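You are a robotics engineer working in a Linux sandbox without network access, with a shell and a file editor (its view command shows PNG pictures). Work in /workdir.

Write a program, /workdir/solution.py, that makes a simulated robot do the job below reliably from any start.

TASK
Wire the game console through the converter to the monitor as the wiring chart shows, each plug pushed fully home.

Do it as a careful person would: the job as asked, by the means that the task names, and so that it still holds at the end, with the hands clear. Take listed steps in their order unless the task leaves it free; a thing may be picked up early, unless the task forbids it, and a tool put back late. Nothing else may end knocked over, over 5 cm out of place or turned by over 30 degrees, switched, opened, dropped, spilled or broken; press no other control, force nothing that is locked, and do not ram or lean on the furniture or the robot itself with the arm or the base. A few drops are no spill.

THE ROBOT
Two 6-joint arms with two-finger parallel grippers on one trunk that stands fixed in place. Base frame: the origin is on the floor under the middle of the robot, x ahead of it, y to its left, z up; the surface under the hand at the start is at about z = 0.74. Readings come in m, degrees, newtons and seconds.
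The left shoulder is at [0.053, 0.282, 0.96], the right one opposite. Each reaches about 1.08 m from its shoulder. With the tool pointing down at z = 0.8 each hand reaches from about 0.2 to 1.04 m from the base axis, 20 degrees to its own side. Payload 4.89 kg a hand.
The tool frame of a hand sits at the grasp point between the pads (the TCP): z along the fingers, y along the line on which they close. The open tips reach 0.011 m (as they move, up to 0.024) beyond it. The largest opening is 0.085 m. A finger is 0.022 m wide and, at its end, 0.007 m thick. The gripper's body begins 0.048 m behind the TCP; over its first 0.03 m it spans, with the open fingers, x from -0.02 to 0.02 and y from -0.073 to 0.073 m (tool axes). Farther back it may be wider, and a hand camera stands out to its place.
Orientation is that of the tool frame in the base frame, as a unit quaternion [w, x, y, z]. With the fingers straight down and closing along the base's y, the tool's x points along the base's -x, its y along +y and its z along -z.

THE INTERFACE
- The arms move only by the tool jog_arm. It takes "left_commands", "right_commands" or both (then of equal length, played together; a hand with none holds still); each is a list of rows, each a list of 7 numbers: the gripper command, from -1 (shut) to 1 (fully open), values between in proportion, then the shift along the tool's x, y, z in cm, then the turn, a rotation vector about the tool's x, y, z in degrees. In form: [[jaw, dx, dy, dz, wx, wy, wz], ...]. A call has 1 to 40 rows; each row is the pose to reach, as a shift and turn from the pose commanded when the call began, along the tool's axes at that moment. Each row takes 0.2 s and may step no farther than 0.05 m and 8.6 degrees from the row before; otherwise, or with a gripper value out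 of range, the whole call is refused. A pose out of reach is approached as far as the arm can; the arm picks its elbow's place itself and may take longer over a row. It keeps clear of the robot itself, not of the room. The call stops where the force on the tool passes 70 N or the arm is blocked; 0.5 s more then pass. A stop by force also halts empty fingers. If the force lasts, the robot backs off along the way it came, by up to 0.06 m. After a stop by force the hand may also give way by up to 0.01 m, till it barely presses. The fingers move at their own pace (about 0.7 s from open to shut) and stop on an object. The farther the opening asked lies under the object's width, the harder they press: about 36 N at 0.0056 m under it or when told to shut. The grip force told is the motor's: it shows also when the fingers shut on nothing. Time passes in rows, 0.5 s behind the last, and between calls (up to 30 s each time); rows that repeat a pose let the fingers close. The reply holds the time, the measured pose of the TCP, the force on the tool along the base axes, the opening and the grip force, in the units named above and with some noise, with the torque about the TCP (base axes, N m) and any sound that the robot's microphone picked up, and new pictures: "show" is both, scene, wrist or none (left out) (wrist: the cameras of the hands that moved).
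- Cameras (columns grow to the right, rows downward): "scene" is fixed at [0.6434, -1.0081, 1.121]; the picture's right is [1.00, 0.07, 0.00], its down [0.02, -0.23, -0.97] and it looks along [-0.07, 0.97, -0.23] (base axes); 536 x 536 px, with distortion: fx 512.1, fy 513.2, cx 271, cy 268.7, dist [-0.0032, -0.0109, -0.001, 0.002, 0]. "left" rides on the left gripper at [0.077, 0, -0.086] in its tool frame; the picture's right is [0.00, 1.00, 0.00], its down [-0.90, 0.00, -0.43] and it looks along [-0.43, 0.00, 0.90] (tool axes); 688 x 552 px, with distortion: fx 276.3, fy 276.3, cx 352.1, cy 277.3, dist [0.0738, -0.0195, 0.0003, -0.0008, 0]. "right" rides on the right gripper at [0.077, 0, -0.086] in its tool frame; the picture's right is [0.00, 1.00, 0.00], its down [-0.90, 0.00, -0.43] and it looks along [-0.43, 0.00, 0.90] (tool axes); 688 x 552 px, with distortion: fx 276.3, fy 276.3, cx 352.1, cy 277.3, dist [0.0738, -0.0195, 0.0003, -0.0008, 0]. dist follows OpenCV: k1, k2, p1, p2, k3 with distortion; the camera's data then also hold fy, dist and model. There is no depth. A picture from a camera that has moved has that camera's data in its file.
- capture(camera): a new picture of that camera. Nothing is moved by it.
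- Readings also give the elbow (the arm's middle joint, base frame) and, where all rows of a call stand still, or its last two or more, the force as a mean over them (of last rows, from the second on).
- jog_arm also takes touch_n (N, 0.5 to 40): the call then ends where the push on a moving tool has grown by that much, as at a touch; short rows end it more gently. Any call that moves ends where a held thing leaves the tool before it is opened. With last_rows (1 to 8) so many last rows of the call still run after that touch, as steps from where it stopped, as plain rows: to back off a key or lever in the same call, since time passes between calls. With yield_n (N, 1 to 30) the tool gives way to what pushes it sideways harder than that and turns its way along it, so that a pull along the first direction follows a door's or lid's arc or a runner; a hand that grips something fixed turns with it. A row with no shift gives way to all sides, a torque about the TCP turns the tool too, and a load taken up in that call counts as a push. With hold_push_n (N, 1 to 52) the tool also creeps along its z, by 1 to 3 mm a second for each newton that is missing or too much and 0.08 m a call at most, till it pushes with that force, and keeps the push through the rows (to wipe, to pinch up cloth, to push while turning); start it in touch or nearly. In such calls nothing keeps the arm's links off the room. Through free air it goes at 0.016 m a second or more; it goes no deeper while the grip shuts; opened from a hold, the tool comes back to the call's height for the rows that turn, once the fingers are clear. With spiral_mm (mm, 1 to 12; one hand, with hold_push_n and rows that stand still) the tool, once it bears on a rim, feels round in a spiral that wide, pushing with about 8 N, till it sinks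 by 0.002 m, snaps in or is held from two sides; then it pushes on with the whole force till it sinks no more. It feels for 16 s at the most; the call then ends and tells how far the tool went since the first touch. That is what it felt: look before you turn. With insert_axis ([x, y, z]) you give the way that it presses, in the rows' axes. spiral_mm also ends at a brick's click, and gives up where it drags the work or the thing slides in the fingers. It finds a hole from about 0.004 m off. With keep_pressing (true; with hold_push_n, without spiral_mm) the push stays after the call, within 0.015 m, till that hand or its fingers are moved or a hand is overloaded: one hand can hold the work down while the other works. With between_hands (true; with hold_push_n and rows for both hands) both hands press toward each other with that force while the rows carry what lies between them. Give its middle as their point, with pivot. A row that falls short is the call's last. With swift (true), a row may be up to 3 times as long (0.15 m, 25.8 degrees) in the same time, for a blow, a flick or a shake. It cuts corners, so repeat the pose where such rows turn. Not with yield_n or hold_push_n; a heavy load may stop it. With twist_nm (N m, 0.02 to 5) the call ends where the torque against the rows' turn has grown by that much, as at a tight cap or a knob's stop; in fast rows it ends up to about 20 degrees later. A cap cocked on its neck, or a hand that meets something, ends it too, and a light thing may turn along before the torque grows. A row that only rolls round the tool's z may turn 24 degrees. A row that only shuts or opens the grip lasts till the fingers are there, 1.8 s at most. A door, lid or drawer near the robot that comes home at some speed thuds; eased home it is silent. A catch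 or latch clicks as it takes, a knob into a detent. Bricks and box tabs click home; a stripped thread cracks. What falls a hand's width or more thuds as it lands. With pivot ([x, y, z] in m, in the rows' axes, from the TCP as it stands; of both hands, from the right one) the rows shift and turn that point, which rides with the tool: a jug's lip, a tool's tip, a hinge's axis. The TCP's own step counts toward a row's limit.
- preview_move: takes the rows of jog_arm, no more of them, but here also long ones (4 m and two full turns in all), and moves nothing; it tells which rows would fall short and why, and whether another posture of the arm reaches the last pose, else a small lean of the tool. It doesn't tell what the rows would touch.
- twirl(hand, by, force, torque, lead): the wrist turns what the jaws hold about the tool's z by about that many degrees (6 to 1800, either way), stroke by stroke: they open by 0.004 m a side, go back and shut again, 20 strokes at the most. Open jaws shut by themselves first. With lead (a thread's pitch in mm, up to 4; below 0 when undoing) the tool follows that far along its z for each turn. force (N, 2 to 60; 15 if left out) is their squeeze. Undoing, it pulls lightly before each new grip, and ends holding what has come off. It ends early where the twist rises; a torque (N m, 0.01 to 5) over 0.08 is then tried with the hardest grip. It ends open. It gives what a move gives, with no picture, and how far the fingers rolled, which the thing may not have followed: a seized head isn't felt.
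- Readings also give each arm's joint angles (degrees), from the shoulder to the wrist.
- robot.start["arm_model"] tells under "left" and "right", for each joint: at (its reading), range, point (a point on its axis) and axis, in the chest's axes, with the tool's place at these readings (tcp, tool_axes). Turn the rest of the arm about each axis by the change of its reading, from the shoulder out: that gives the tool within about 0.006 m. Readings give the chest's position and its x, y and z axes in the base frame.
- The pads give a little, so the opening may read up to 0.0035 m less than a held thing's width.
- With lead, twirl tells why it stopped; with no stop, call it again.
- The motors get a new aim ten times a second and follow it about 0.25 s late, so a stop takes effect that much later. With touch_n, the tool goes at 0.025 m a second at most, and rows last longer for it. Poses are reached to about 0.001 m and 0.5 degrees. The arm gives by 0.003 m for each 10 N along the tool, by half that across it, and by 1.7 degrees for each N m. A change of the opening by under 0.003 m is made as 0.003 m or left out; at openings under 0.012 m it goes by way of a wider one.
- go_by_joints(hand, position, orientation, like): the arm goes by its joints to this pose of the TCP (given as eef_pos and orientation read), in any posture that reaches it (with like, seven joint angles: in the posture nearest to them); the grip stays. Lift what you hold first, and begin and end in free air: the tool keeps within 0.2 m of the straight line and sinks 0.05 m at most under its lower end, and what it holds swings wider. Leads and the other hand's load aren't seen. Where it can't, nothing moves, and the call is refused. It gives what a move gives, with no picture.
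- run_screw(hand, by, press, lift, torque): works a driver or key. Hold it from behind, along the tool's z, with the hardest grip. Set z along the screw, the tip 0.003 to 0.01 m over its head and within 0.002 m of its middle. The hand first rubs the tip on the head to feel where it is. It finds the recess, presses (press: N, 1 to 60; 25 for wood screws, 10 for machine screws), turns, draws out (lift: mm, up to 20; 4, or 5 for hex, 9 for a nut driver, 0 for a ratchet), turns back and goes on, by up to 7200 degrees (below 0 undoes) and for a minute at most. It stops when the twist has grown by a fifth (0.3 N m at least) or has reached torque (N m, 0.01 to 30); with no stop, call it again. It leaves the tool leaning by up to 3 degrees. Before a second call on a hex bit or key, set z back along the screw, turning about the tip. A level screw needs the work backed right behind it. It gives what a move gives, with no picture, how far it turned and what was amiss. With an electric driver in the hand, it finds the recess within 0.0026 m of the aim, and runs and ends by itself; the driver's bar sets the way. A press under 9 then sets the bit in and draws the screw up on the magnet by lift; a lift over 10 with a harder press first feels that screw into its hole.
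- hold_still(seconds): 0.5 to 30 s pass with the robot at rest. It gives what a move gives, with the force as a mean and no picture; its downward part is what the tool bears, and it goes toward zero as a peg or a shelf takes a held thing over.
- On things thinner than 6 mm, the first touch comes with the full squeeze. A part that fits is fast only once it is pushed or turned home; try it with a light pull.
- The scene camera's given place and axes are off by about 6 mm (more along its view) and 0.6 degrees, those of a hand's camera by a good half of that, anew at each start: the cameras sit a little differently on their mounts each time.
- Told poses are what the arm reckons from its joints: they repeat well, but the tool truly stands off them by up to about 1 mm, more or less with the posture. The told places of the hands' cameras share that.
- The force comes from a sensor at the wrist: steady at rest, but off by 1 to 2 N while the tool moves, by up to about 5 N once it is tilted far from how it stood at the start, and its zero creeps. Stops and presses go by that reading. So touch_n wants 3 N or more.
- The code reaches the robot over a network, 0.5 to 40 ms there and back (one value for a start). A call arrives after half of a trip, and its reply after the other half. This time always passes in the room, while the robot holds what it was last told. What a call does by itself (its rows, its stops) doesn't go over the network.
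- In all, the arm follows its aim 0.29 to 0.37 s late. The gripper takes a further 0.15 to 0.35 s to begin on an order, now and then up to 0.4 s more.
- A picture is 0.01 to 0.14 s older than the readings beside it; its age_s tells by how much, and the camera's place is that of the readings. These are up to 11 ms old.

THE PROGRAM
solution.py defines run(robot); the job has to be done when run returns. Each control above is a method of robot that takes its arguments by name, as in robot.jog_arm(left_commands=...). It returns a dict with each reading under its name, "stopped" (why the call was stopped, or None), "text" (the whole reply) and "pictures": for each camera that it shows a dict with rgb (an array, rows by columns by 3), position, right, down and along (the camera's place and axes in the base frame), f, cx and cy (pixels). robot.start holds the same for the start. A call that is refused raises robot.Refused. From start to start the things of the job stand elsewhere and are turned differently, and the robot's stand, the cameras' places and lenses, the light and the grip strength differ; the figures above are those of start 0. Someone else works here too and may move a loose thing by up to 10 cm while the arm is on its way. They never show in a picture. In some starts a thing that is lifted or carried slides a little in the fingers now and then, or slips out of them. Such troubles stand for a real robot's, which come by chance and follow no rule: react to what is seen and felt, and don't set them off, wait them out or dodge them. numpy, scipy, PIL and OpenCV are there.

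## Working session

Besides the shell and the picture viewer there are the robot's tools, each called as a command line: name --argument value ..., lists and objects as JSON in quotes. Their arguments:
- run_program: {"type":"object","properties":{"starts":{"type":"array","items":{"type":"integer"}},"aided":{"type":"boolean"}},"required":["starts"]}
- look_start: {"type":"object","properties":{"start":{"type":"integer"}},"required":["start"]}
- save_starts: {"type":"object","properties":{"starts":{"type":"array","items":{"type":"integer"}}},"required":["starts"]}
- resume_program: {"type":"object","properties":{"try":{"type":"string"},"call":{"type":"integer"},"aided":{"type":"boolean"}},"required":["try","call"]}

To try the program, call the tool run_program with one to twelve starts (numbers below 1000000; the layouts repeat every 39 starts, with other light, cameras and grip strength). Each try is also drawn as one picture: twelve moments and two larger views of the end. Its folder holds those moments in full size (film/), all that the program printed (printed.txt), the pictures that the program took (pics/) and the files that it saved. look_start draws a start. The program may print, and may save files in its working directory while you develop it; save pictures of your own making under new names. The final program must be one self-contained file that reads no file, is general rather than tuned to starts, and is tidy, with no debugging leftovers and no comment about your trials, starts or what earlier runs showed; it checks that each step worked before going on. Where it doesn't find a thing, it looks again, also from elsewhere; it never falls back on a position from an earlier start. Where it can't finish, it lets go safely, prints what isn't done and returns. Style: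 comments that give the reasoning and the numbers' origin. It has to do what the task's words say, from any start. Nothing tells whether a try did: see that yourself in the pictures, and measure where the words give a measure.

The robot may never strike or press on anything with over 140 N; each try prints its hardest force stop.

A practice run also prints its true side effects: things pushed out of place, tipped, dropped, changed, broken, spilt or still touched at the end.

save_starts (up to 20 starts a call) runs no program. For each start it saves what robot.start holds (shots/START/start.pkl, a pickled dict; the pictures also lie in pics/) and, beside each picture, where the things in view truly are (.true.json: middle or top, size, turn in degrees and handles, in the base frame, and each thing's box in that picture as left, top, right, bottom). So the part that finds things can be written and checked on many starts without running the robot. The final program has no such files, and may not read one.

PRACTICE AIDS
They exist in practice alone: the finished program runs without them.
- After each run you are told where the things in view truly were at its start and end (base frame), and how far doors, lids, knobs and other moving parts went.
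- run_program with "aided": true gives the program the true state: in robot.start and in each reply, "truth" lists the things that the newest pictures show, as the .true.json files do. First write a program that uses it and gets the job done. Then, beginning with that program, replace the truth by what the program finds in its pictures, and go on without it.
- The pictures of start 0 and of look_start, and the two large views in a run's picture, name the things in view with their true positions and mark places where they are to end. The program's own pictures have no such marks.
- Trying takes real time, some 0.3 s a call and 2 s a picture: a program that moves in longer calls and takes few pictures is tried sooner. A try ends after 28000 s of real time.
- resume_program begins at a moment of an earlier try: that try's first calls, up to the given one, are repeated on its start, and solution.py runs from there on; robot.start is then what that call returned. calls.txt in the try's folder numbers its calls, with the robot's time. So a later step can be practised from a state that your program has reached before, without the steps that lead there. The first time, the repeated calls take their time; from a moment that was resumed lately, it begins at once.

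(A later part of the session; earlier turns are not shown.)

run_program --starts '[159,160,162,163,164,165,166,167,169,171,172,200]'

```text
start 159: the program ran to its end; ended at 390 s after 161 calls; force stops 0; side effects: none; picture: runs/040_start159/film.png
truly, at the start (base frame, m): video lead middle [0.387, 0.224, 0.742]; video lead plug middle [0.488, 0.127, 0.747], turned -121.0 degrees; video lead plug middle [0.521, 0.182, 0.747], turned -121.0 degrees; sound lead middle [0.502, 0.036, 0.742]; sound lead plug middle [0.642, -0.139, 0.746], turned -136.0 degrees; sound lead plug middle [0.672, -0.109, 0.746], turned -133.0 degrees; power lead middle [0.694, -0.079, 0.743]; power lead plug middle [0.579, -0.028, 0.746], turned 56.0 degrees; power lead plug middle [0.604, 0.009, 0.745], turned 56.0 degrees; screen lead middle [0.885, -0.127, 0.742]; screen lead plug middle [0.769, -0.046, 0.745], turned 46.0 degrees; screen lead plug middle [0.799, -0.014, 0.745], turned 46.0 degrees; game console middle [0.626, 0.332, 0.774], turned -41.0 degrees; light switch rocker middle [0.837, 0.413, 1.193], turned to 7.0 degrees (shut -7.0, open 7.0); door lever middle [0.573, 0.731, 1.021], turned to -0.0 degrees (shut 0.0, open 40.0)
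truly, at the end (base frame, m): video lead middle [0.521, 0.053, 0.752]; video lead plug middle [0.649, 0.117, 0.774], turned -45.0 degrees; video lead plug middle [0.574, 0.186, 0.772], turned -41.0 degrees; sound lead middle [0.619, -0.067, 0.751]; sound lead plug middle [0.935, -0.105, 0.774], turned -48.0 degrees; sound lead plug middle [0.53, 0.233, 0.774], turned -41.0 degrees; power lead middle [0.686, -0.047, 0.755]; power lead plug middle [0.691, 0.08, 0.774], turned -45.0 degrees; power lead plug middle [0.819, 0.016, 0.774], turned -47.0 degrees; screen lead middle [0.742, -0.116, 0.752]; screen lead plug middle [0.725, 0.046, 0.774], turned -45.0 degrees; screen lead plug middle [0.895, -0.066, 0.774], turned -47.0 degrees; door lever middle [0.573, 0.731, 1.021], turned to -0.0 degrees (shut 0.0, open 40.0); door middle [0.369, 0.935, 0.999], turned to 0.0 degrees (shut 0.0, open 100.0)
truly, parts that move: light switch rocker turns from -7 (shut) to 7 (open) degrees: 7 at the start, 7 to 7 on the way, 7 at the end; door lever turns from 0 (shut) to 40 (open) degrees: -0 at the start, -0 to -0 on the way, -0 at the end; door turns from 0 (shut) to 100 (open) degrees: 0 at the start, 0 to 0 on the way, 0 at the end
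t 389.8 seated 8

start 160: the program ran to its end; ended at 399 s after 162 calls; force stops 0; side effects: none; picture: runs/040_start160/film.png
truly, at the start (base frame, m): video lead middle [0.344, 0.228, 0.743]; video lead plug middle [0.464, 0.156, 0.747], turned -108.0 degrees; video lead plug middle [0.483, 0.217, 0.747], turned -108.0 degrees; sound lead middle [0.481, 0.28, 0.742]; sound lead plug middle [0.569, 0.086, 0.746], turned -151.0 degrees; sound lead plug middle [0.608, 0.107, 0.746], turned -151.0 degrees; power lead middle [0.605, -0.086, 0.742]; power lead plug middle [0.517, 0.005, 0.746], turned 34.0 degrees; power lead plug middle [0.554, 0.029, 0.745], turned 34.0 degrees; screen lead middle [0.816, -0.029, 0.742]; screen lead plug middle [0.698, 0.049, 0.745], turned 47.0 degrees; screen lead plug middle [0.727, 0.082, 0.745], turned 47.0 degrees; game console middle [0.635, 0.414, 0.774], turned -41.0 degrees; light switch rocker middle [0.837, 0.483, 1.193], turned to 7.0 degrees (shut -7.0, open 7.0)
truly, at the end (base frame, m): video lead middle [0.517, 0.138, 0.753]; video lead plug middle [0.649, 0.188, 0.774], turned -45.0 degrees; video lead plug middle [0.583, 0.269, 0.774], turned -41.0 degrees; sound lead middle [0.624, 0.076, 0.751]; sound lead plug middle [0.917, -0.057, 0.774], turned -42.0 degrees; sound lead plug middle [0.539, 0.316, 0.774], turned -41.0 degrees; power lead middle [0.658, 0.016, 0.756]; power lead plug middle [0.691, 0.151, 0.774], turned -45.0 degrees; power lead plug middle [0.79, 0.053, 0.774], turned -42.0 degrees; screen lead middle [0.807, -0.006, 0.753]; screen lead plug middle [0.725, 0.117, 0.774], turned -45.0 degrees; screen lead plug middle [0.874, -0.021, 0.774], turned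 -42.0 degrees; door lever middle [0.573, 0.801, 1.021], turned to -0.0 degrees (shut 0.0, open 40.0)
truly, parts that move: light switch rocker turns from -7 (shut) to 7 (open) degrees: 7 at the start, 7 to 7 on the way, 7 at the end; door lever turns from 0 (shut) to 40 (open) degrees: -0 at the start, -0 to -0 on the way, -0 at the end
t 399.4 seated 8

start 162: the program ran to its end; ended at 391 s after 169 calls; force stops 0; side effects: none; picture: runs/040_start162/film.png
truly, at the start (base frame, m): video lead middle [0.549, 0.168, 0.743]; video lead plug middle [0.597, 0.036, 0.747], turned -147.0 degrees; video lead plug middle [0.65, 0.071, 0.747], turned -147.0 degrees; sound lead middle [0.489, -0.015, 0.742]; sound lead plug middle [0.609, -0.179, 0.746], turned -169.0 degrees; sound lead plug middle [0.652, -0.17, 0.746], turned -169.0 degrees; power lead middle [0.704, -0.166, 0.742]; power lead plug middle [0.607, -0.084, 0.746], turned 40.0 degrees; power lead plug middle [0.641, -0.056, 0.745], turned 40.0 degrees; screen lead middle [0.789, -0.098, 0.742]; screen lead plug middle [0.686, 0.0, 0.745], turned 37.0 degrees; screen lead plug middle [0.721, 0.027, 0.745], turned 37.0 degrees; game console middle [0.669, 0.307, 0.774], turned -41.0 degrees; light switch rocker middle [0.872, 0.377, 1.193], turned to 7.0 degrees (shut -7.0, open 7.0)
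truly, at the end (base frame, m): video lead middle [0.551, 0.033, 0.751]; video lead plug middle [0.684, 0.082, 0.774], turned -45.0 degrees; video lead plug middle [0.617, 0.162, 0.773], turned -41.0 degrees; sound lead middle [0.662, -0.108, 0.752]; sound lead plug middle [0.955, -0.168, 0.774], turned -40.0 degrees; sound lead plug middle [0.573, 0.209, 0.774], turned -41.0 degrees; power lead middle [0.691, -0.092, 0.757]; power lead plug middle [0.727, 0.045, 0.774], turned -45.0 degrees; power lead plug middle [0.824, -0.062, 0.774], turned -40.0 degrees; screen lead middle [0.751, -0.159, 0.753]; screen lead plug middle [0.761, 0.011, 0.774], turned -45.0 degrees; screen lead plug middle [0.911, -0.134, 0.773], turned -40.0 degrees; door lever middle [0.609, 0.695, 1.021], turned to -0.0 degrees (shut 0.0, open 40.0); door middle [0.404, 0.899, 0.999], turned to 0.0 degrees (shut 0.0, open 100.0)
truly, parts that move: light switch rocker turns from -7 (shut) to 7 (open) degrees: 7 at the start, 7 to 7 on the way, 7 at the end; door lever turns from 0 (shut) to 40 (open) degrees: -0 at the start, -0 to -0 on the way, -0 at the end; door turns from 0 (shut) to 100 (open) degrees: 0 at the start, 0 to 0 on the way, 0 at the end
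t 390.7 seated 8

start 163: the program ran to its end; ended at 386 s after 155 calls; force stops 0; side effects: none; picture: runs/040_start163/film.png
truly, at the start (base frame, m): video lead middle [0.543, 0.242, 0.742]; video lead plug middle [0.555, 0.102, 0.747], turned -162.0 degrees; video lead plug middle [0.616, 0.121, 0.747], turned -162.0 degrees; sound lead middle [0.553, -0.047, 0.742]; sound lead plug middle [0.669, -0.238, 0.746], turned -143.0 degrees; sound lead plug middle [0.705, -0.212, 0.746], turned -144.0 degrees; power lead middle [0.683, -0.167, 0.743]; power lead plug middle [0.604, -0.069, 0.746], turned 27.0 degrees; power lead plug middle [0.642, -0.047, 0.745], turned 29.0 degrees; screen lead middle [0.761, -0.131, 0.742]; screen lead plug middle [0.69, -0.008, 0.745], turned 21.0 degrees; screen lead plug middle [0.731, 0.007, 0.745], turned 21.0 degrees; game console middle [0.725, 0.283, 0.774], turned -43.0 degrees; light switch rocker middle [0.908, 0.342, 1.193], turned to 7.0 degrees (shut -7.0, open 7.0); door lever middle [0.644, 0.66, 1.021], turned to -0.0 degrees (shut 0.0, open 40.0)
truly, at the end (base frame, m): video lead middle [0.581, 0.027, 0.751]; video lead plug middle [0.72, 0.046, 0.774], turned -45.0 degrees; video lead plug middle [0.668, 0.14, 0.774], turned -43.0 degrees; sound lead middle [0.707, -0.135, 0.75]; sound lead plug middle [1.006, -0.191, 0.774], turned -39.0 degrees; sound lead plug middle [0.626, 0.189, 0.774], turned -43.0 degrees; power lead middle [0.741, -0.129, 0.757]; power lead plug middle [0.762, 0.01, 0.774], turned -44.0 degrees; power lead plug middle [0.874, -0.088, 0.774], turned -39.0 degrees; screen lead middle [0.795, -0.189, 0.755]; screen lead plug middle [0.796,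 -0.024, 0.774], turned -45.0 degrees; screen lead plug middle [0.961, -0.158, 0.774], turned -39.0 degrees; door middle [0.44, 0.864, 0.999], turned to 0.0 degrees (shut 0.0, open 100.0); door lever middle [0.644, 0.66, 1.021], turned to -0.0 degrees (shut 0.0, open 40.0)
truly, parts that move: light switch rocker turns from -7 (shut) to 7 (open) degrees: 7 at the start, 7 to 7 on the way, 7 at the end; door lever turns from 0 (shut) to 40 (open) degrees: -0 at the start, -0 to -0 on the way, -0 at the end; door turns from 0 (shut) to 100 (open) degrees: 0 at the start, 0 to 0 on the way, 0 at the end
t 385.8 seated 8

start 164: the program ran to its end; ended at 368 s after 156 calls; force stops 0; side effects: none; picture: runs/040_start164/film.png
truly, at the start (base frame, m): video lead middle [0.436, 0.191, 0.742]; video lead plug middle [0.44, 0.051, 0.747], turned -165.0 degrees; video lead plug middle [0.502, 0.067, 0.747], turned -165.0 degrees; sound lead middle [0.363, 0.01, 0.742]; sound lead plug middle [0.506, -0.162, 0.746], turned -134.0 degrees; sound lead plug middle [0.537, -0.131, 0.746], turned -135.0 degrees; power lead middle [0.668, -0.142, 0.742]; power lead plug middle [0.56, -0.097, 0.746], turned 74.0 degrees; power lead plug middle [0.573, -0.054, 0.745], turned 74.0 degrees; screen lead middle [0.822, -0.226, 0.742]; screen lead plug middle [0.712, -0.138, 0.745], turned 42.0 degrees; screen lead plug middle [0.744, -0.108, 0.745], turned 42.0 degrees; game console middle [0.637, 0.276, 0.774], turned -40.0 degrees; light switch rocker middle [0.837, 0.342, 1.193], turned to 7.0 degrees (shut -7.0, open 7.0); door lever middle [0.573, 0.66, 1.021], turned to -0.0 degrees (shut 0.0, open 40.0); rig monitor middle [0.93, -0.084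, 0.852], turned -53.0 degrees
truly, at the end (base frame, m): video lead middle [0.512, 0.007, 0.752]; video lead plug middle [0.649, 0.046, 0.774], turned -45.0 degrees; video lead plug middle [0.586, 0.13, 0.772], turned -40.0 degrees; sound lead middle [0.606, -0.135, 0.751]; sound lead plug middle [0.913, -0.202, 0.774], turned -53.0 degrees; sound lead plug middle [0.542, 0.177, 0.774], turned -41.0 degrees; power lead middle [0.661, -0.108, 0.757]; power lead plug middle [0.691, 0.01, 0.774], turned -45.0 degrees; power lead plug middle [0.81, -0.07, 0.774], turned -53.0 degrees; screen lead middle [0.715, -0.188, 0.752]; screen lead plug middle [0.725, -0.025, 0.773], turned -44.0 degrees; screen lead plug middle [0.877, -0.159, 0.773], turned -53.0 degrees; door lever middle [0.573, 0.66, 1.021], turned to -0.0 degrees (shut 0.0, open 40.0); door middle [0.369, 0.864, 0.999], turned to 0.0 degrees (shut 0.0, open 100.0)
truly, parts that move: light switch rocker turns from -7 (shut) to 7 (open) degrees: 7 at the start, 7 to 7 on the way, 7 at the end; door lever turns from 0 (shut) to 40 (open) degrees: -0 at the start, -0 to -0 on the way, -0 at the end; door turns from 0 (shut) to 100 (open) degrees: 0 at the start, 0 to 0 on the way, 0 at the end
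t 368.2 seated 8

start 165: the program ran to its end; ended at 399 s after 171 calls; force stops 0; side effects: none; picture: runs/040_start165/film.png
truly, at the start (base frame, m): video lead middle [0.429, 0.188, 0.742]; video lead plug middle [0.506, 0.071, 0.747], turned -134.0 degrees; video lead plug middle [0.55, 0.117, 0.747], turned -134.0 degrees; sound lead middle [0.433, -0.057, 0.742]; sound lead plug middle [0.587, -0.219, 0.746], turned -131.0 degrees; sound lead plug middle [0.612, -0.19, 0.746], turned -133.0 degrees; power lead middle [0.644, -0.215, 0.742]; power lead plug middle [0.564, -0.117, 0.746], turned 27.0 degrees; power lead plug middle [0.601, -0.096, 0.745], turned 30.0 degrees; screen lead middle [0.805, -0.22, 0.742]; screen lead plug middle [0.71, -0.116, 0.745], turned 34.0 degrees; screen lead plug middle [0.746, -0.092, 0.745], turned 34.0 degrees; light switch rocker middle [0.837, 0.342, 1.193], turned to 7.0 degrees (shut -7.0, open 7.0); game console middle [0.636, 0.269, 0.774], turned -45.0 degrees; rig monitor middle [0.932, -0.078, 0.852], turned -49.0 degrees
truly, at the end (base frame, m): video lead middle [0.623, -0.023, 0.768]; video lead plug middle [0.649, 0.046, 0.774], turned -45.0 degrees; video lead plug middle [0.576, 0.127, 0.774], turned -44.0 degrees; sound lead middle [0.611, -0.128, 0.751]; sound lead plug middle [0.924, -0.197, 0.774], turned -49.0 degrees; sound lead plug middle [0.535, 0.176, 0.774], turned -45.0 degrees; power lead middle [0.688, -0.107, 0.762]; power lead plug middle [0.691, 0.01, 0.774], turned -45.0 degrees; power lead plug middle [0.811, -0.073, 0.774], turned -49.0 degrees; screen lead middle [0.72, -0.187, 0.751]; screen lead plug middle [0.725, -0.024, 0.774], turned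 -45.0 degrees; screen lead plug middle [0.885, -0.157, 0.774], turned -49.0 degrees; door lever middle [0.573, 0.66, 1.021], turned to -0.0 degrees (shut 0.0, open 40.0); door middle [0.369, 0.864, 0.999], turned to 0.0 degrees (shut 0.0, open 100.0)
truly, parts that move: light switch rocker turns from -7 (shut) to 7 (open) degrees: 7 at the start, 7 to 7 on the way, 7 at the end; door lever turns from 0 (shut) to 40 (open) degrees: -0 at the start, -0 to -0 on the way, -0 at the end; door turns from 0 (shut) to 100 (open) degrees: 0 at the start, 0 to 0 on the way, 0 at the end
t 398.9 seated 8

start 166: the program ran to its end; ended at 417 s after 175 calls; force stops 0; side effects: none; picture: runs/040_start166/film.png
truly, at the start (base frame, m): video lead middle [0.435, 0.171, 0.743]; video lead plug middle [0.489, 0.041, 0.747], turned -144.0 degrees; video lead plug middle [0.541, 0.079, 0.747], turned -144.0 degrees; sound lead middle [0.384, 0.018, 0.742]; sound lead plug middle [0.514, -0.149, 0.746], turned -157.0 degrees; sound lead plug middle [0.554, -0.131, 0.746], turned -157.0 degrees; power lead middle [0.618, -0.12, 0.742]; power lead plug middle [0.518, -0.043, 0.746], turned 42.0 degrees; power lead plug middle [0.551, -0.014, 0.745], turned 42.0 degrees; screen lead middle [0.826, -0.172, 0.742]; screen lead plug middle [0.711, -0.09, 0.745], turned 46.0 degrees; screen lead plug middle [0.741, -0.059, 0.745], turned 46.0 degrees; game console middle [0.598, 0.296, 0.774], turned -45.0 degrees; light switch rocker middle [0.802, 0.377, 1.193], turned to 7.0 degrees (shut -7.0, open 7.0); door lever middle [0.538, 0.695, 1.021], turned to -0.0 degrees (shut 0.0, open 40.0); rig monitor middle [0.878, -0.05, 0.852], turned -45.0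 degrees
truly, at the end (base frame, m): video lead middle [0.47, 0.038, 0.751]; video lead plug middle [0.613, 0.082, 0.774], turned -45.0 degrees; video lead plug middle [0.536, 0.155, 0.774], turned -45.0 degrees; sound lead middle [0.578, -0.109, 0.751]; sound lead plug middle [0.877, -0.17, 0.774], turned -45.0 degrees; sound lead plug middle [0.495, 0.205, 0.774], turned -45.0 degrees; power lead middle [0.622, -0.09, 0.756]; power lead plug middle [0.656, 0.045, 0.774], turned -45.0 degrees; power lead plug middle [0.756, -0.054, 0.774], turned -45.0 degrees; screen lead middle [0.679, -0.16, 0.753]; screen lead plug middle [0.69, 0.011, 0.774], turned -45.0 degrees; screen lead plug middle [0.836, -0.133, 0.774], turned -45.0 degrees; door lever middle [0.538, 0.695, 1.021], turned to -0.0 degrees (shut 0.0, open 40.0); door middle [0.334, 0.899, 0.999], turned to 0.0 degrees (shut 0.0, open 100.0)
truly, parts that move: light switch rocker turns from -7 (shut) to 7 (open) degrees: 7 at the start, 7 to 7 on the way, 7 at the end; door lever turns from 0 (shut) to 40 (open) degrees: -0 at the start, -0 to -0 on the way, -0 at the end; door turns from 0 (shut) to 100 (open) degrees: 0 at the start, 0 to 0 on the way, 0 at the end
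t 417.1 seated 8

start 167: the program ran to its end; ended at 340 s after 137 calls; force stops 0; side effects: none; picture: runs/040_start167/film.png
truly, at the start (base frame, m): video lead middle [0.498, 0.141, 0.742]; video lead plug middle [0.503, 0.001, 0.747], turned -165.0 degrees; video lead plug middle [0.565, 0.018, 0.747], turned -165.0 degrees; sound lead middle [0.552, -0.161, 0.742]; sound lead plug middle [0.684, -0.343, 0.746], turned -144.0 degrees; sound lead plug middle [0.726, -0.302, 0.746], turned -135.0 degrees; power lead middle [0.676, -0.333, 0.743]; power lead plug middle [0.611, -0.225, 0.746], turned 20.0 degrees; power lead plug middle [0.65, -0.209, 0.745], turned 22.0 degrees; screen lead middle [0.8, -0.293, 0.742]; screen lead plug middle [0.709, -0.185, 0.745], turned 31.0 degrees; screen lead plug middle [0.746, -0.162, 0.745], turned 31.0 degrees; game console middle [0.7, 0.163, 0.774], turned -57.0 degrees; light switch rocker middle [0.872, 0.236, 1.193], turned to 7.0 degrees (shut -7.0, open 7.0)
truly, at the end (base frame, m): video lead middle [0.545, -0.096, 0.753]; video lead plug middle [0.684, -0.06, 0.774], turned -45.0 degrees; video lead plug middle [0.611, 0.037, 0.774], turned -57.0 degrees; sound lead middle [0.646, -0.206, 0.753]; sound lead plug middle [0.959, -0.297, 0.774], turned -48.0 degrees; sound lead plug middle [0.581, 0.095, 0.774], turned -57.0 degrees; power lead middle [0.708, -0.226, 0.759]; power lead plug middle [0.727, -0.096, 0.774], turned -45.0 degrees; power lead plug middle [0.844, -0.174, 0.774], turned -48.0 degrees; screen lead middle [0.756, -0.292, 0.753]; screen lead plug middle [0.76, -0.13, 0.774], turned -45.0 degrees; screen lead plug middle [0.919, -0.257, 0.774],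 turned -48.0 degrees; door lever middle [0.609, 0.554, 1.021], turned to -0.0 degrees (shut 0.0, open 40.0); door middle [0.404, 0.758, 0.999], turned to 0.0 degrees (shut 0.0, open 100.0)
truly, parts that move: light switch rocker turns from -7 (shut) to 7 (open) degrees: 7 at the start, 7 to 7 on the way, 7 at the end; door lever turns from 0 (shut) to 40 (open) degrees: -0 at the start, -0 to -0 on the way, -0 at the end; door turns from 0 (shut) to 100 (open) degrees: 0 at the start, 0 to 0 on the way, 0 at the end
t 340.0 seated 8

start 169: the program ran to its end; ended at 379 s after 160 calls; force stops 0; side effects: none; picture: runs/040_start169/film.png
truly, at the start (base frame, m): video lead middle [0.429, 0.27, 0.743]; video lead plug middle [0.494, 0.146, 0.747], turned -140.0 degrees; video lead plug middle [0.542, 0.187, 0.747], turned -140.0 degrees; sound lead middle [0.403, 0.005, 0.742]; sound lead plug middle [0.557, -0.157, 0.746], turned -131.0 degrees; sound lead plug middle [0.585, -0.124, 0.746], turned -131.0 degrees; power lead middle [0.66, -0.065, 0.742]; power lead plug middle [0.544, -0.013, 0.746], turned 58.0 degrees; power lead plug middle [0.57, 0.023, 0.745], turned 56.0 degrees; screen lead middle [0.762, -0.065, 0.742]; screen lead plug middle [0.657, 0.017, 0.745], turned 43.0 degrees; screen lead plug middle [0.675, 0.055, 0.745], turned 42.0 degrees; light switch rocker middle [0.802, 0.448, 1.193], turned to 7.0 degrees (shut -7.0, open 7.0); game console middle [0.599, 0.364, 0.774], turned -46.0 degrees; door lever middle [0.538, 0.766, 1.021], turned to -0.0 degrees (shut 0.0, open 40.0); rig monitor middle [0.896, 0.023, 0.852], turned -50.0 degrees
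truly, at the end (base frame, m): video lead middle [0.483, 0.09, 0.753]; video lead plug middle [0.613, 0.152, 0.774], turned -45.0 degrees; video lead plug middle [0.534, 0.225, 0.774], turned -46.0 degrees; sound lead middle [0.571, -0.024, 0.752]; sound lead plug middle [0.886, -0.097, 0.774], turned -49.0 degrees; sound lead plug middle [0.494, 0.275, 0.774], turned -46.0 degrees; power lead middle [0.634, -0.015, 0.756]; power lead plug middle [0.656, 0.116, 0.774], turned -45.0 degrees; power lead plug middle [0.774, 0.028, 0.774], turned -49.0 degrees; screen lead middle [0.681, -0.082, 0.754]; screen lead plug middle [0.69, 0.082, 0.774], turned -45.0 degrees; screen lead plug middle [0.848, -0.056, 0.774], turned -49.0 degrees; door lever middle [0.538, 0.766, 1.021], turned to -0.0 degrees (shut 0.0, open 40.0); door middle [0.334, 0.97, 0.999], turned to 0.0 degrees (shut 0.0, open 100.0)
truly, parts that move: light switch rocker turns from -7 (shut) to 7 (open) degrees: 7 at the start, 7 to 7 on the way, 7 at the end; door lever turns from 0 (shut) to 40 (open) degrees: -0 at the start, -0 to -0 on the way, -0 at the end; door turns from 0 (shut) to 100 (open) degrees: 0 at the start, 0 to 0 on the way, 0 at the end
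t 378.7 seated 8

start 171: the program ran to its end; ended at 468 s after 205 calls; force stops 0; side effects: none; picture: runs/040_start171/film.png
truly, at the start (base frame, m): video lead middle [0.44, 0.146, 0.743]; video lead plug middle [0.501, 0.02, 0.747], turned -141.0 degrees; video lead plug middle [0.551, 0.06, 0.747], turned -141.0 degrees; sound lead middle [0.452, -0.024, 0.742]; sound lead plug middle [0.613, -0.18, 0.746], turned -128.0 degrees; sound lead plug middle [0.64, -0.145, 0.746], turned -128.0 degrees; power lead middle [0.642, -0.115, 0.743]; power lead plug middle [0.532, -0.078, 0.746], turned 79.0 degrees; power lead plug middle [0.541, -0.034, 0.745], turned 79.0 degrees; screen lead middle [0.759, -0.146, 0.742]; screen lead plug middle [0.645, -0.062, 0.745], turned 44.0 degrees; screen lead plug middle [0.677, -0.031, 0.745], turned 44.0 degrees; light switch rocker middle [0.837, 0.342, 1.193], turned to 7.0 degrees (shut -7.0, open 7.0); game console middle [0.659, 0.28, 0.774], turned -46.0 degrees; rig monitor middle [0.906, -0.091, 0.852], turned -42.0 degrees
truly, at the end (base frame, m): video lead middle [0.516, 0.012, 0.752]; video lead plug middle [0.649, 0.046, 0.774], turned -45.0 degrees; video lead plug middle [0.594, 0.14, 0.774], turned -46.0 degrees; sound lead middle [0.649, -0.117, 0.752]; sound lead plug middle [0.938, -0.193, 0.774], turned -34.0 degrees; sound lead plug middle [0.555, 0.191, 0.774], turned -46.0 degrees; power lead middle [0.654, -0.116, 0.758]; power lead plug middle [0.691, 0.01, 0.774], turned -45.0 degrees; power lead plug middle [0.799, -0.099, 0.774], turned -36.0 degrees; screen lead middle [0.728, -0.193, 0.754]; screen lead plug middle [0.725, -0.025, 0.774], turned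 -45.0 degrees; screen lead plug middle [0.891, -0.163, 0.774], turned -35.0 degrees; door lever middle [0.573, 0.66, 1.021], turned to -0.0 degrees (shut 0.0, open 40.0); door middle [0.369, 0.864, 0.999], turned to 0.0 degrees (shut 0.0, open 100.0)
truly, parts that move: light switch rocker turns from -7 (shut) to 7 (open) degrees: 7 at the start, 7 to 7 on the way, 7 at the end; door lever turns from 0 (shut) to 40 (open) degrees: -0 at the start, -0 to -0 on the way, -0 at the end; door turns from 0 (shut) to 100 (open) degrees: 0 at the start, 0 to 0 on the way, 0 at the end
t 467.7 seated 8

start 172: the program ran to its end; ended at 397 s after 170 calls; force stops 0; side effects: none; picture: runs/040_start172/film.png
truly, at the start (base frame, m): video lead middle [0.386, 0.02, 0.744]; video lead plug middle [0.506, -0.047, 0.747], turned -110.0 degrees; video lead plug middle [0.528, 0.013, 0.747], turned -106.0 degrees; sound lead middle [0.362, -0.051, 0.737]; sound lead plug middle [0.534, -0.202, 0.746], turned -125.0 degrees; sound lead plug middle [0.553, -0.156, 0.746], turned -119.0 degrees; power lead middle [0.733, -0.123, 0.742]; power lead plug middle [0.624, -0.06, 0.746], turned 50.0 degrees; power lead plug middle [0.652, -0.026, 0.745], turned 50.0 degrees; screen lead middle [0.857, -0.156, 0.743]; screen lead plug middle [0.726, -0.114, 0.745], turned 72.0 degrees; screen lead plug middle [0.74, -0.072, 0.745], turned 72.0 degrees; light switch rocker middle [0.837, 0.342, 1.193], turned to 7.0 degrees (shut -7.0, open 7.0); game console middle [0.621, 0.259, 0.774], turned -42.0 degrees; door lever middle [0.573, 0.66, 1.021], turned to -0.0 degrees (shut 0.0, open 40.0)
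truly, at the end (base frame, m): video lead middle [0.511, -0.012, 0.754]; video lead plug middle [0.649, 0.046, 0.774], turned -45.0 degrees; video lead plug middle [0.567, 0.114, 0.774], turned -42.0 degrees; sound lead middle [0.613, -0.125, 0.752]; sound lead plug middle [0.94, -0.189, 0.774], turned -40.0 degrees; sound lead plug middle [0.524, 0.161, 0.774], turned -42.0 degrees; power lead middle [0.673, -0.126, 0.755]; power lead plug middle [0.691, 0.01, 0.773], turned -44.0 degrees; power lead plug middle [0.81, -0.082, 0.774], turned -40.0 degrees; screen lead middle [0.746, -0.174, 0.758]; screen lead plug middle [0.896, -0.155, 0.774], turned -40.0 degrees; screen lead plug middle [0.725, -0.024, 0.774], turned -45.0 degrees; door lever middle [0.573, 0.66, 1.021], turned to -0.0 degrees (shut 0.0, open 40.0); door middle [0.369, 0.864, 0.999], turned to 0.0 degrees (shut 0.0, open 100.0)
truly, parts that move: light switch rocker turns from -7 (shut) to 7 (open) degrees: 7 at the start, 7 to 7 on the way, 7 at the end; door lever turns from 0 (shut) to 40 (open) degrees: -0 at the start, -0 to -0 on the way, -0 at the end; door turns from 0 (shut) to 100 (open) degrees: 0 at the start, 0 to 0 on the way, 0 at the end
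t 397.4 seated 8

start 200: the program ran to its end; ended at 460 s after 182 calls; force stops 0; side effects: none; picture: runs/040_start200/film.png
truly, at the start (base frame, m): video lead middle [0.517, 0.089, 0.743]; video lead plug middle [0.592, -0.029, 0.747], turned -135.0 degrees; video lead plug middle [0.637, 0.016, 0.747], turned -135.0 degrees; sound lead middle [0.51, -0.03, 0.742]; sound lead plug middle [0.626, -0.196, 0.746], turned -169.0 degrees; sound lead plug middle [0.669, -0.188, 0.746], turned -169.0 degrees; power lead middle [0.749, -0.145, 0.742]; power lead plug middle [0.672, -0.047, 0.746], turned 33.0 degrees; power lead plug middle [0.709, -0.023, 0.745], turned 33.0 degrees; screen lead middle [0.896, -0.226, 0.742]; screen lead plug middle [0.788, -0.135, 0.745], turned 41.0 degrees; screen lead plug middle [0.821, -0.106, 0.745], turned 41.0 degrees; light switch rocker middle [0.908, 0.342, 1.193], turned to 7.0 degrees (shut -7.0, open 7.0); game console middle [0.709, 0.29, 0.774], turned -41.0 degrees; door lever middle [0.644, 0.66, 1.021], turned to -0.0 degrees (shut 0.0, open 40.0)
truly, at the end (base frame, m): video lead middle [0.585, 0.012, 0.752]; video lead plug middle [0.72, 0.046, 0.774], turned -45.0 degrees; video lead plug middle [0.656, 0.145, 0.772], turned -41.0 degrees; sound lead middle [0.693, -0.109, 0.75]; sound lead plug middle [1.003, -0.154, 0.774], turned -63.0 degrees; sound lead plug middle [0.613, 0.193, 0.774], turned -41.0 degrees; power lead middle [0.783, -0.091, 0.759]; power lead plug middle [0.762, 0.01, 0.774], turned -45.0 degrees; power lead plug middle [0.924, -0.006, 0.774], turned -62.0 degrees; screen lead middle [0.813, -0.168, 0.753]; screen lead plug middle [0.796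, -0.024, 0.774], turned -45.0 degrees; screen lead plug middle [0.975, -0.105, 0.774], turned -62.0 degrees; door middle [0.44, 0.864, 0.999], turned to 0.0 degrees (shut 0.0, open 100.0); door lever middle [0.644, 0.66, 1.021], turned to -0.0 degrees (shut 0.0, open 40.0)
truly, parts that move: light switch rocker turns from -7 (shut) to 7 (open) degrees: 7 at the start, 7 to 7 on the way, 7 at the end; door lever turns from 0 (shut) to 40 (open) degrees: -0 at the start, -0 to -0 on the way, -0 at the end; door turns from 0 (shut) to 100 (open) degrees: 0 at the start, 0 to 0 on the way, 0 at the end
t 460.5 seated 8
```

```bash
cd /workdir; ./sm '040*' | sed -E 's/ v[0-9]+//g; s/ c[0-9]+//g; s/FETCH/F/g'
```

```text
159(3):  |moni.SOUND |conv.VIDEO |cons.VIDEO |51 cons.SOUND F |77 moni.INPUT F |conv.SCREE |moni.5VOUT |135 conv.5VIN checkT
160(4):  |moni.SOUND |19 cons.VIDEO F |cons.SOUND |conv.VIDEO |72 moni.INPUT F |98 moni.5VOUT F |conv.SCREE |136 conv.5VIN checkT
162(6):  |moni.SOUND |20 cons.VIDEO F F |conv.VIDEO |cons.SOUND |85 moni.INPUT F |moni.5VOUT |conv.5VIN |141 conv.SCREE checkT
163(7):  |moni.SOUND |22 moni.INPUT F |conv.SCREE |61 cons.VIDEO F |conv.VIDEO |cons.SOUND |moni.5VOUT |129 conv.5VIN checkT
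164(8):  |moni.SOUND |cons.VIDEO |35 cons.SOUND F |conv.VIDEO |moni.INPUT |91 conv.SCREE F |moni.5VOUT |130 conv.5VIN checkT
165(9):  |moni.SOUND |conv.VIDEO |cons.VIDEO |52 cons.SOUND F F |moni.INPUT |conv.5VIN |conv.SCREE |134 moni.5VOUT F checkT
166(10):  |moni.SOUND |cons.SOUND |cons.VIDEO |54 conv.VIDEO F |78 moni.INPUT F |conv.SCREE |moni.5VOUT |140 conv.5VIN F checkT
167(11):  |moni.SOUND |conv.VIDEO |cons.VIDEO |cons.SOUND |moni.INPUT |moni.5VOUT |conv.5VIN |111 conv.SCREE checkT
169(13):  |moni.SOUND |conv.VIDEO |35 cons.VIDEO F |cons.SOUND |78 moni.INPUT F |moni.5VOUT |conv.5VIN |132 conv.SCREE checkT
171(15):  |5 moni.SOUND nosnap jabF jabF [plug did not go home] |moni.SOUND |49 cons.SOUND F |cons.VIDEO |88 conv.VIDEO F |moni.INPUT |127 moni.5VOUT F |151 conv.5VIN F |177 conv.SCREE checkT
172(16):  |moni.SOUND |cons.SOUND |cons.VIDEO |conv.VIDEO |67 moni.INPUT F F |moni.5VOUT |conv.5VIN |133 conv.SCREE F checkT
200(5):  |moni.SOUND |cons.VIDEO |cons.SOUND |78 conv.VIDEO F |moni.INPUT |moni.5VOUT |conv.5VIN |147 conv.SCREE F checkT
```

```bash
cd /workdir; ls; cat build.sh; wc -l src/*.py sol.py solution.py
```

```text
body.py
build.sh
lg
lib0.py
mv.py
pics
runs
shots
sm
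sol.py
solution.py
src
src_014
src_021
src_024
src_035
src_038
src_039
start0
tools
view
#!/bin/bash
# build.sh [dev-part]: concatenates the parts
cd /workdir; cat src/p[0-9]*.py > sol.py
if [ -n "$1" ]; then cat sol.py "$@" > solution.py; fi
    88 src/dev.py
    74 src/p0_head.py
   170 src/p1_hand.py
   161 src/p2_things.py
   265 src/p3_see.py
   209 src/p4_arm.py
   178 src/p5_job.py
   154 src/p6_place.py
   288 src/p7_take.py
   337 src/p8_job.py
    18 src/x1.py
     9 src/x10.py
    17 src/x2.py
    28 src/x3.py
    17 src/x4.py
    14 src/x5.py
    16 src/x6.py
    13 src/x7.py
    28 src/x8.py
     4 src/x9.py
    15 src/xh.py
  1836 sol.py
  1924 solution.py
  5863 total
```

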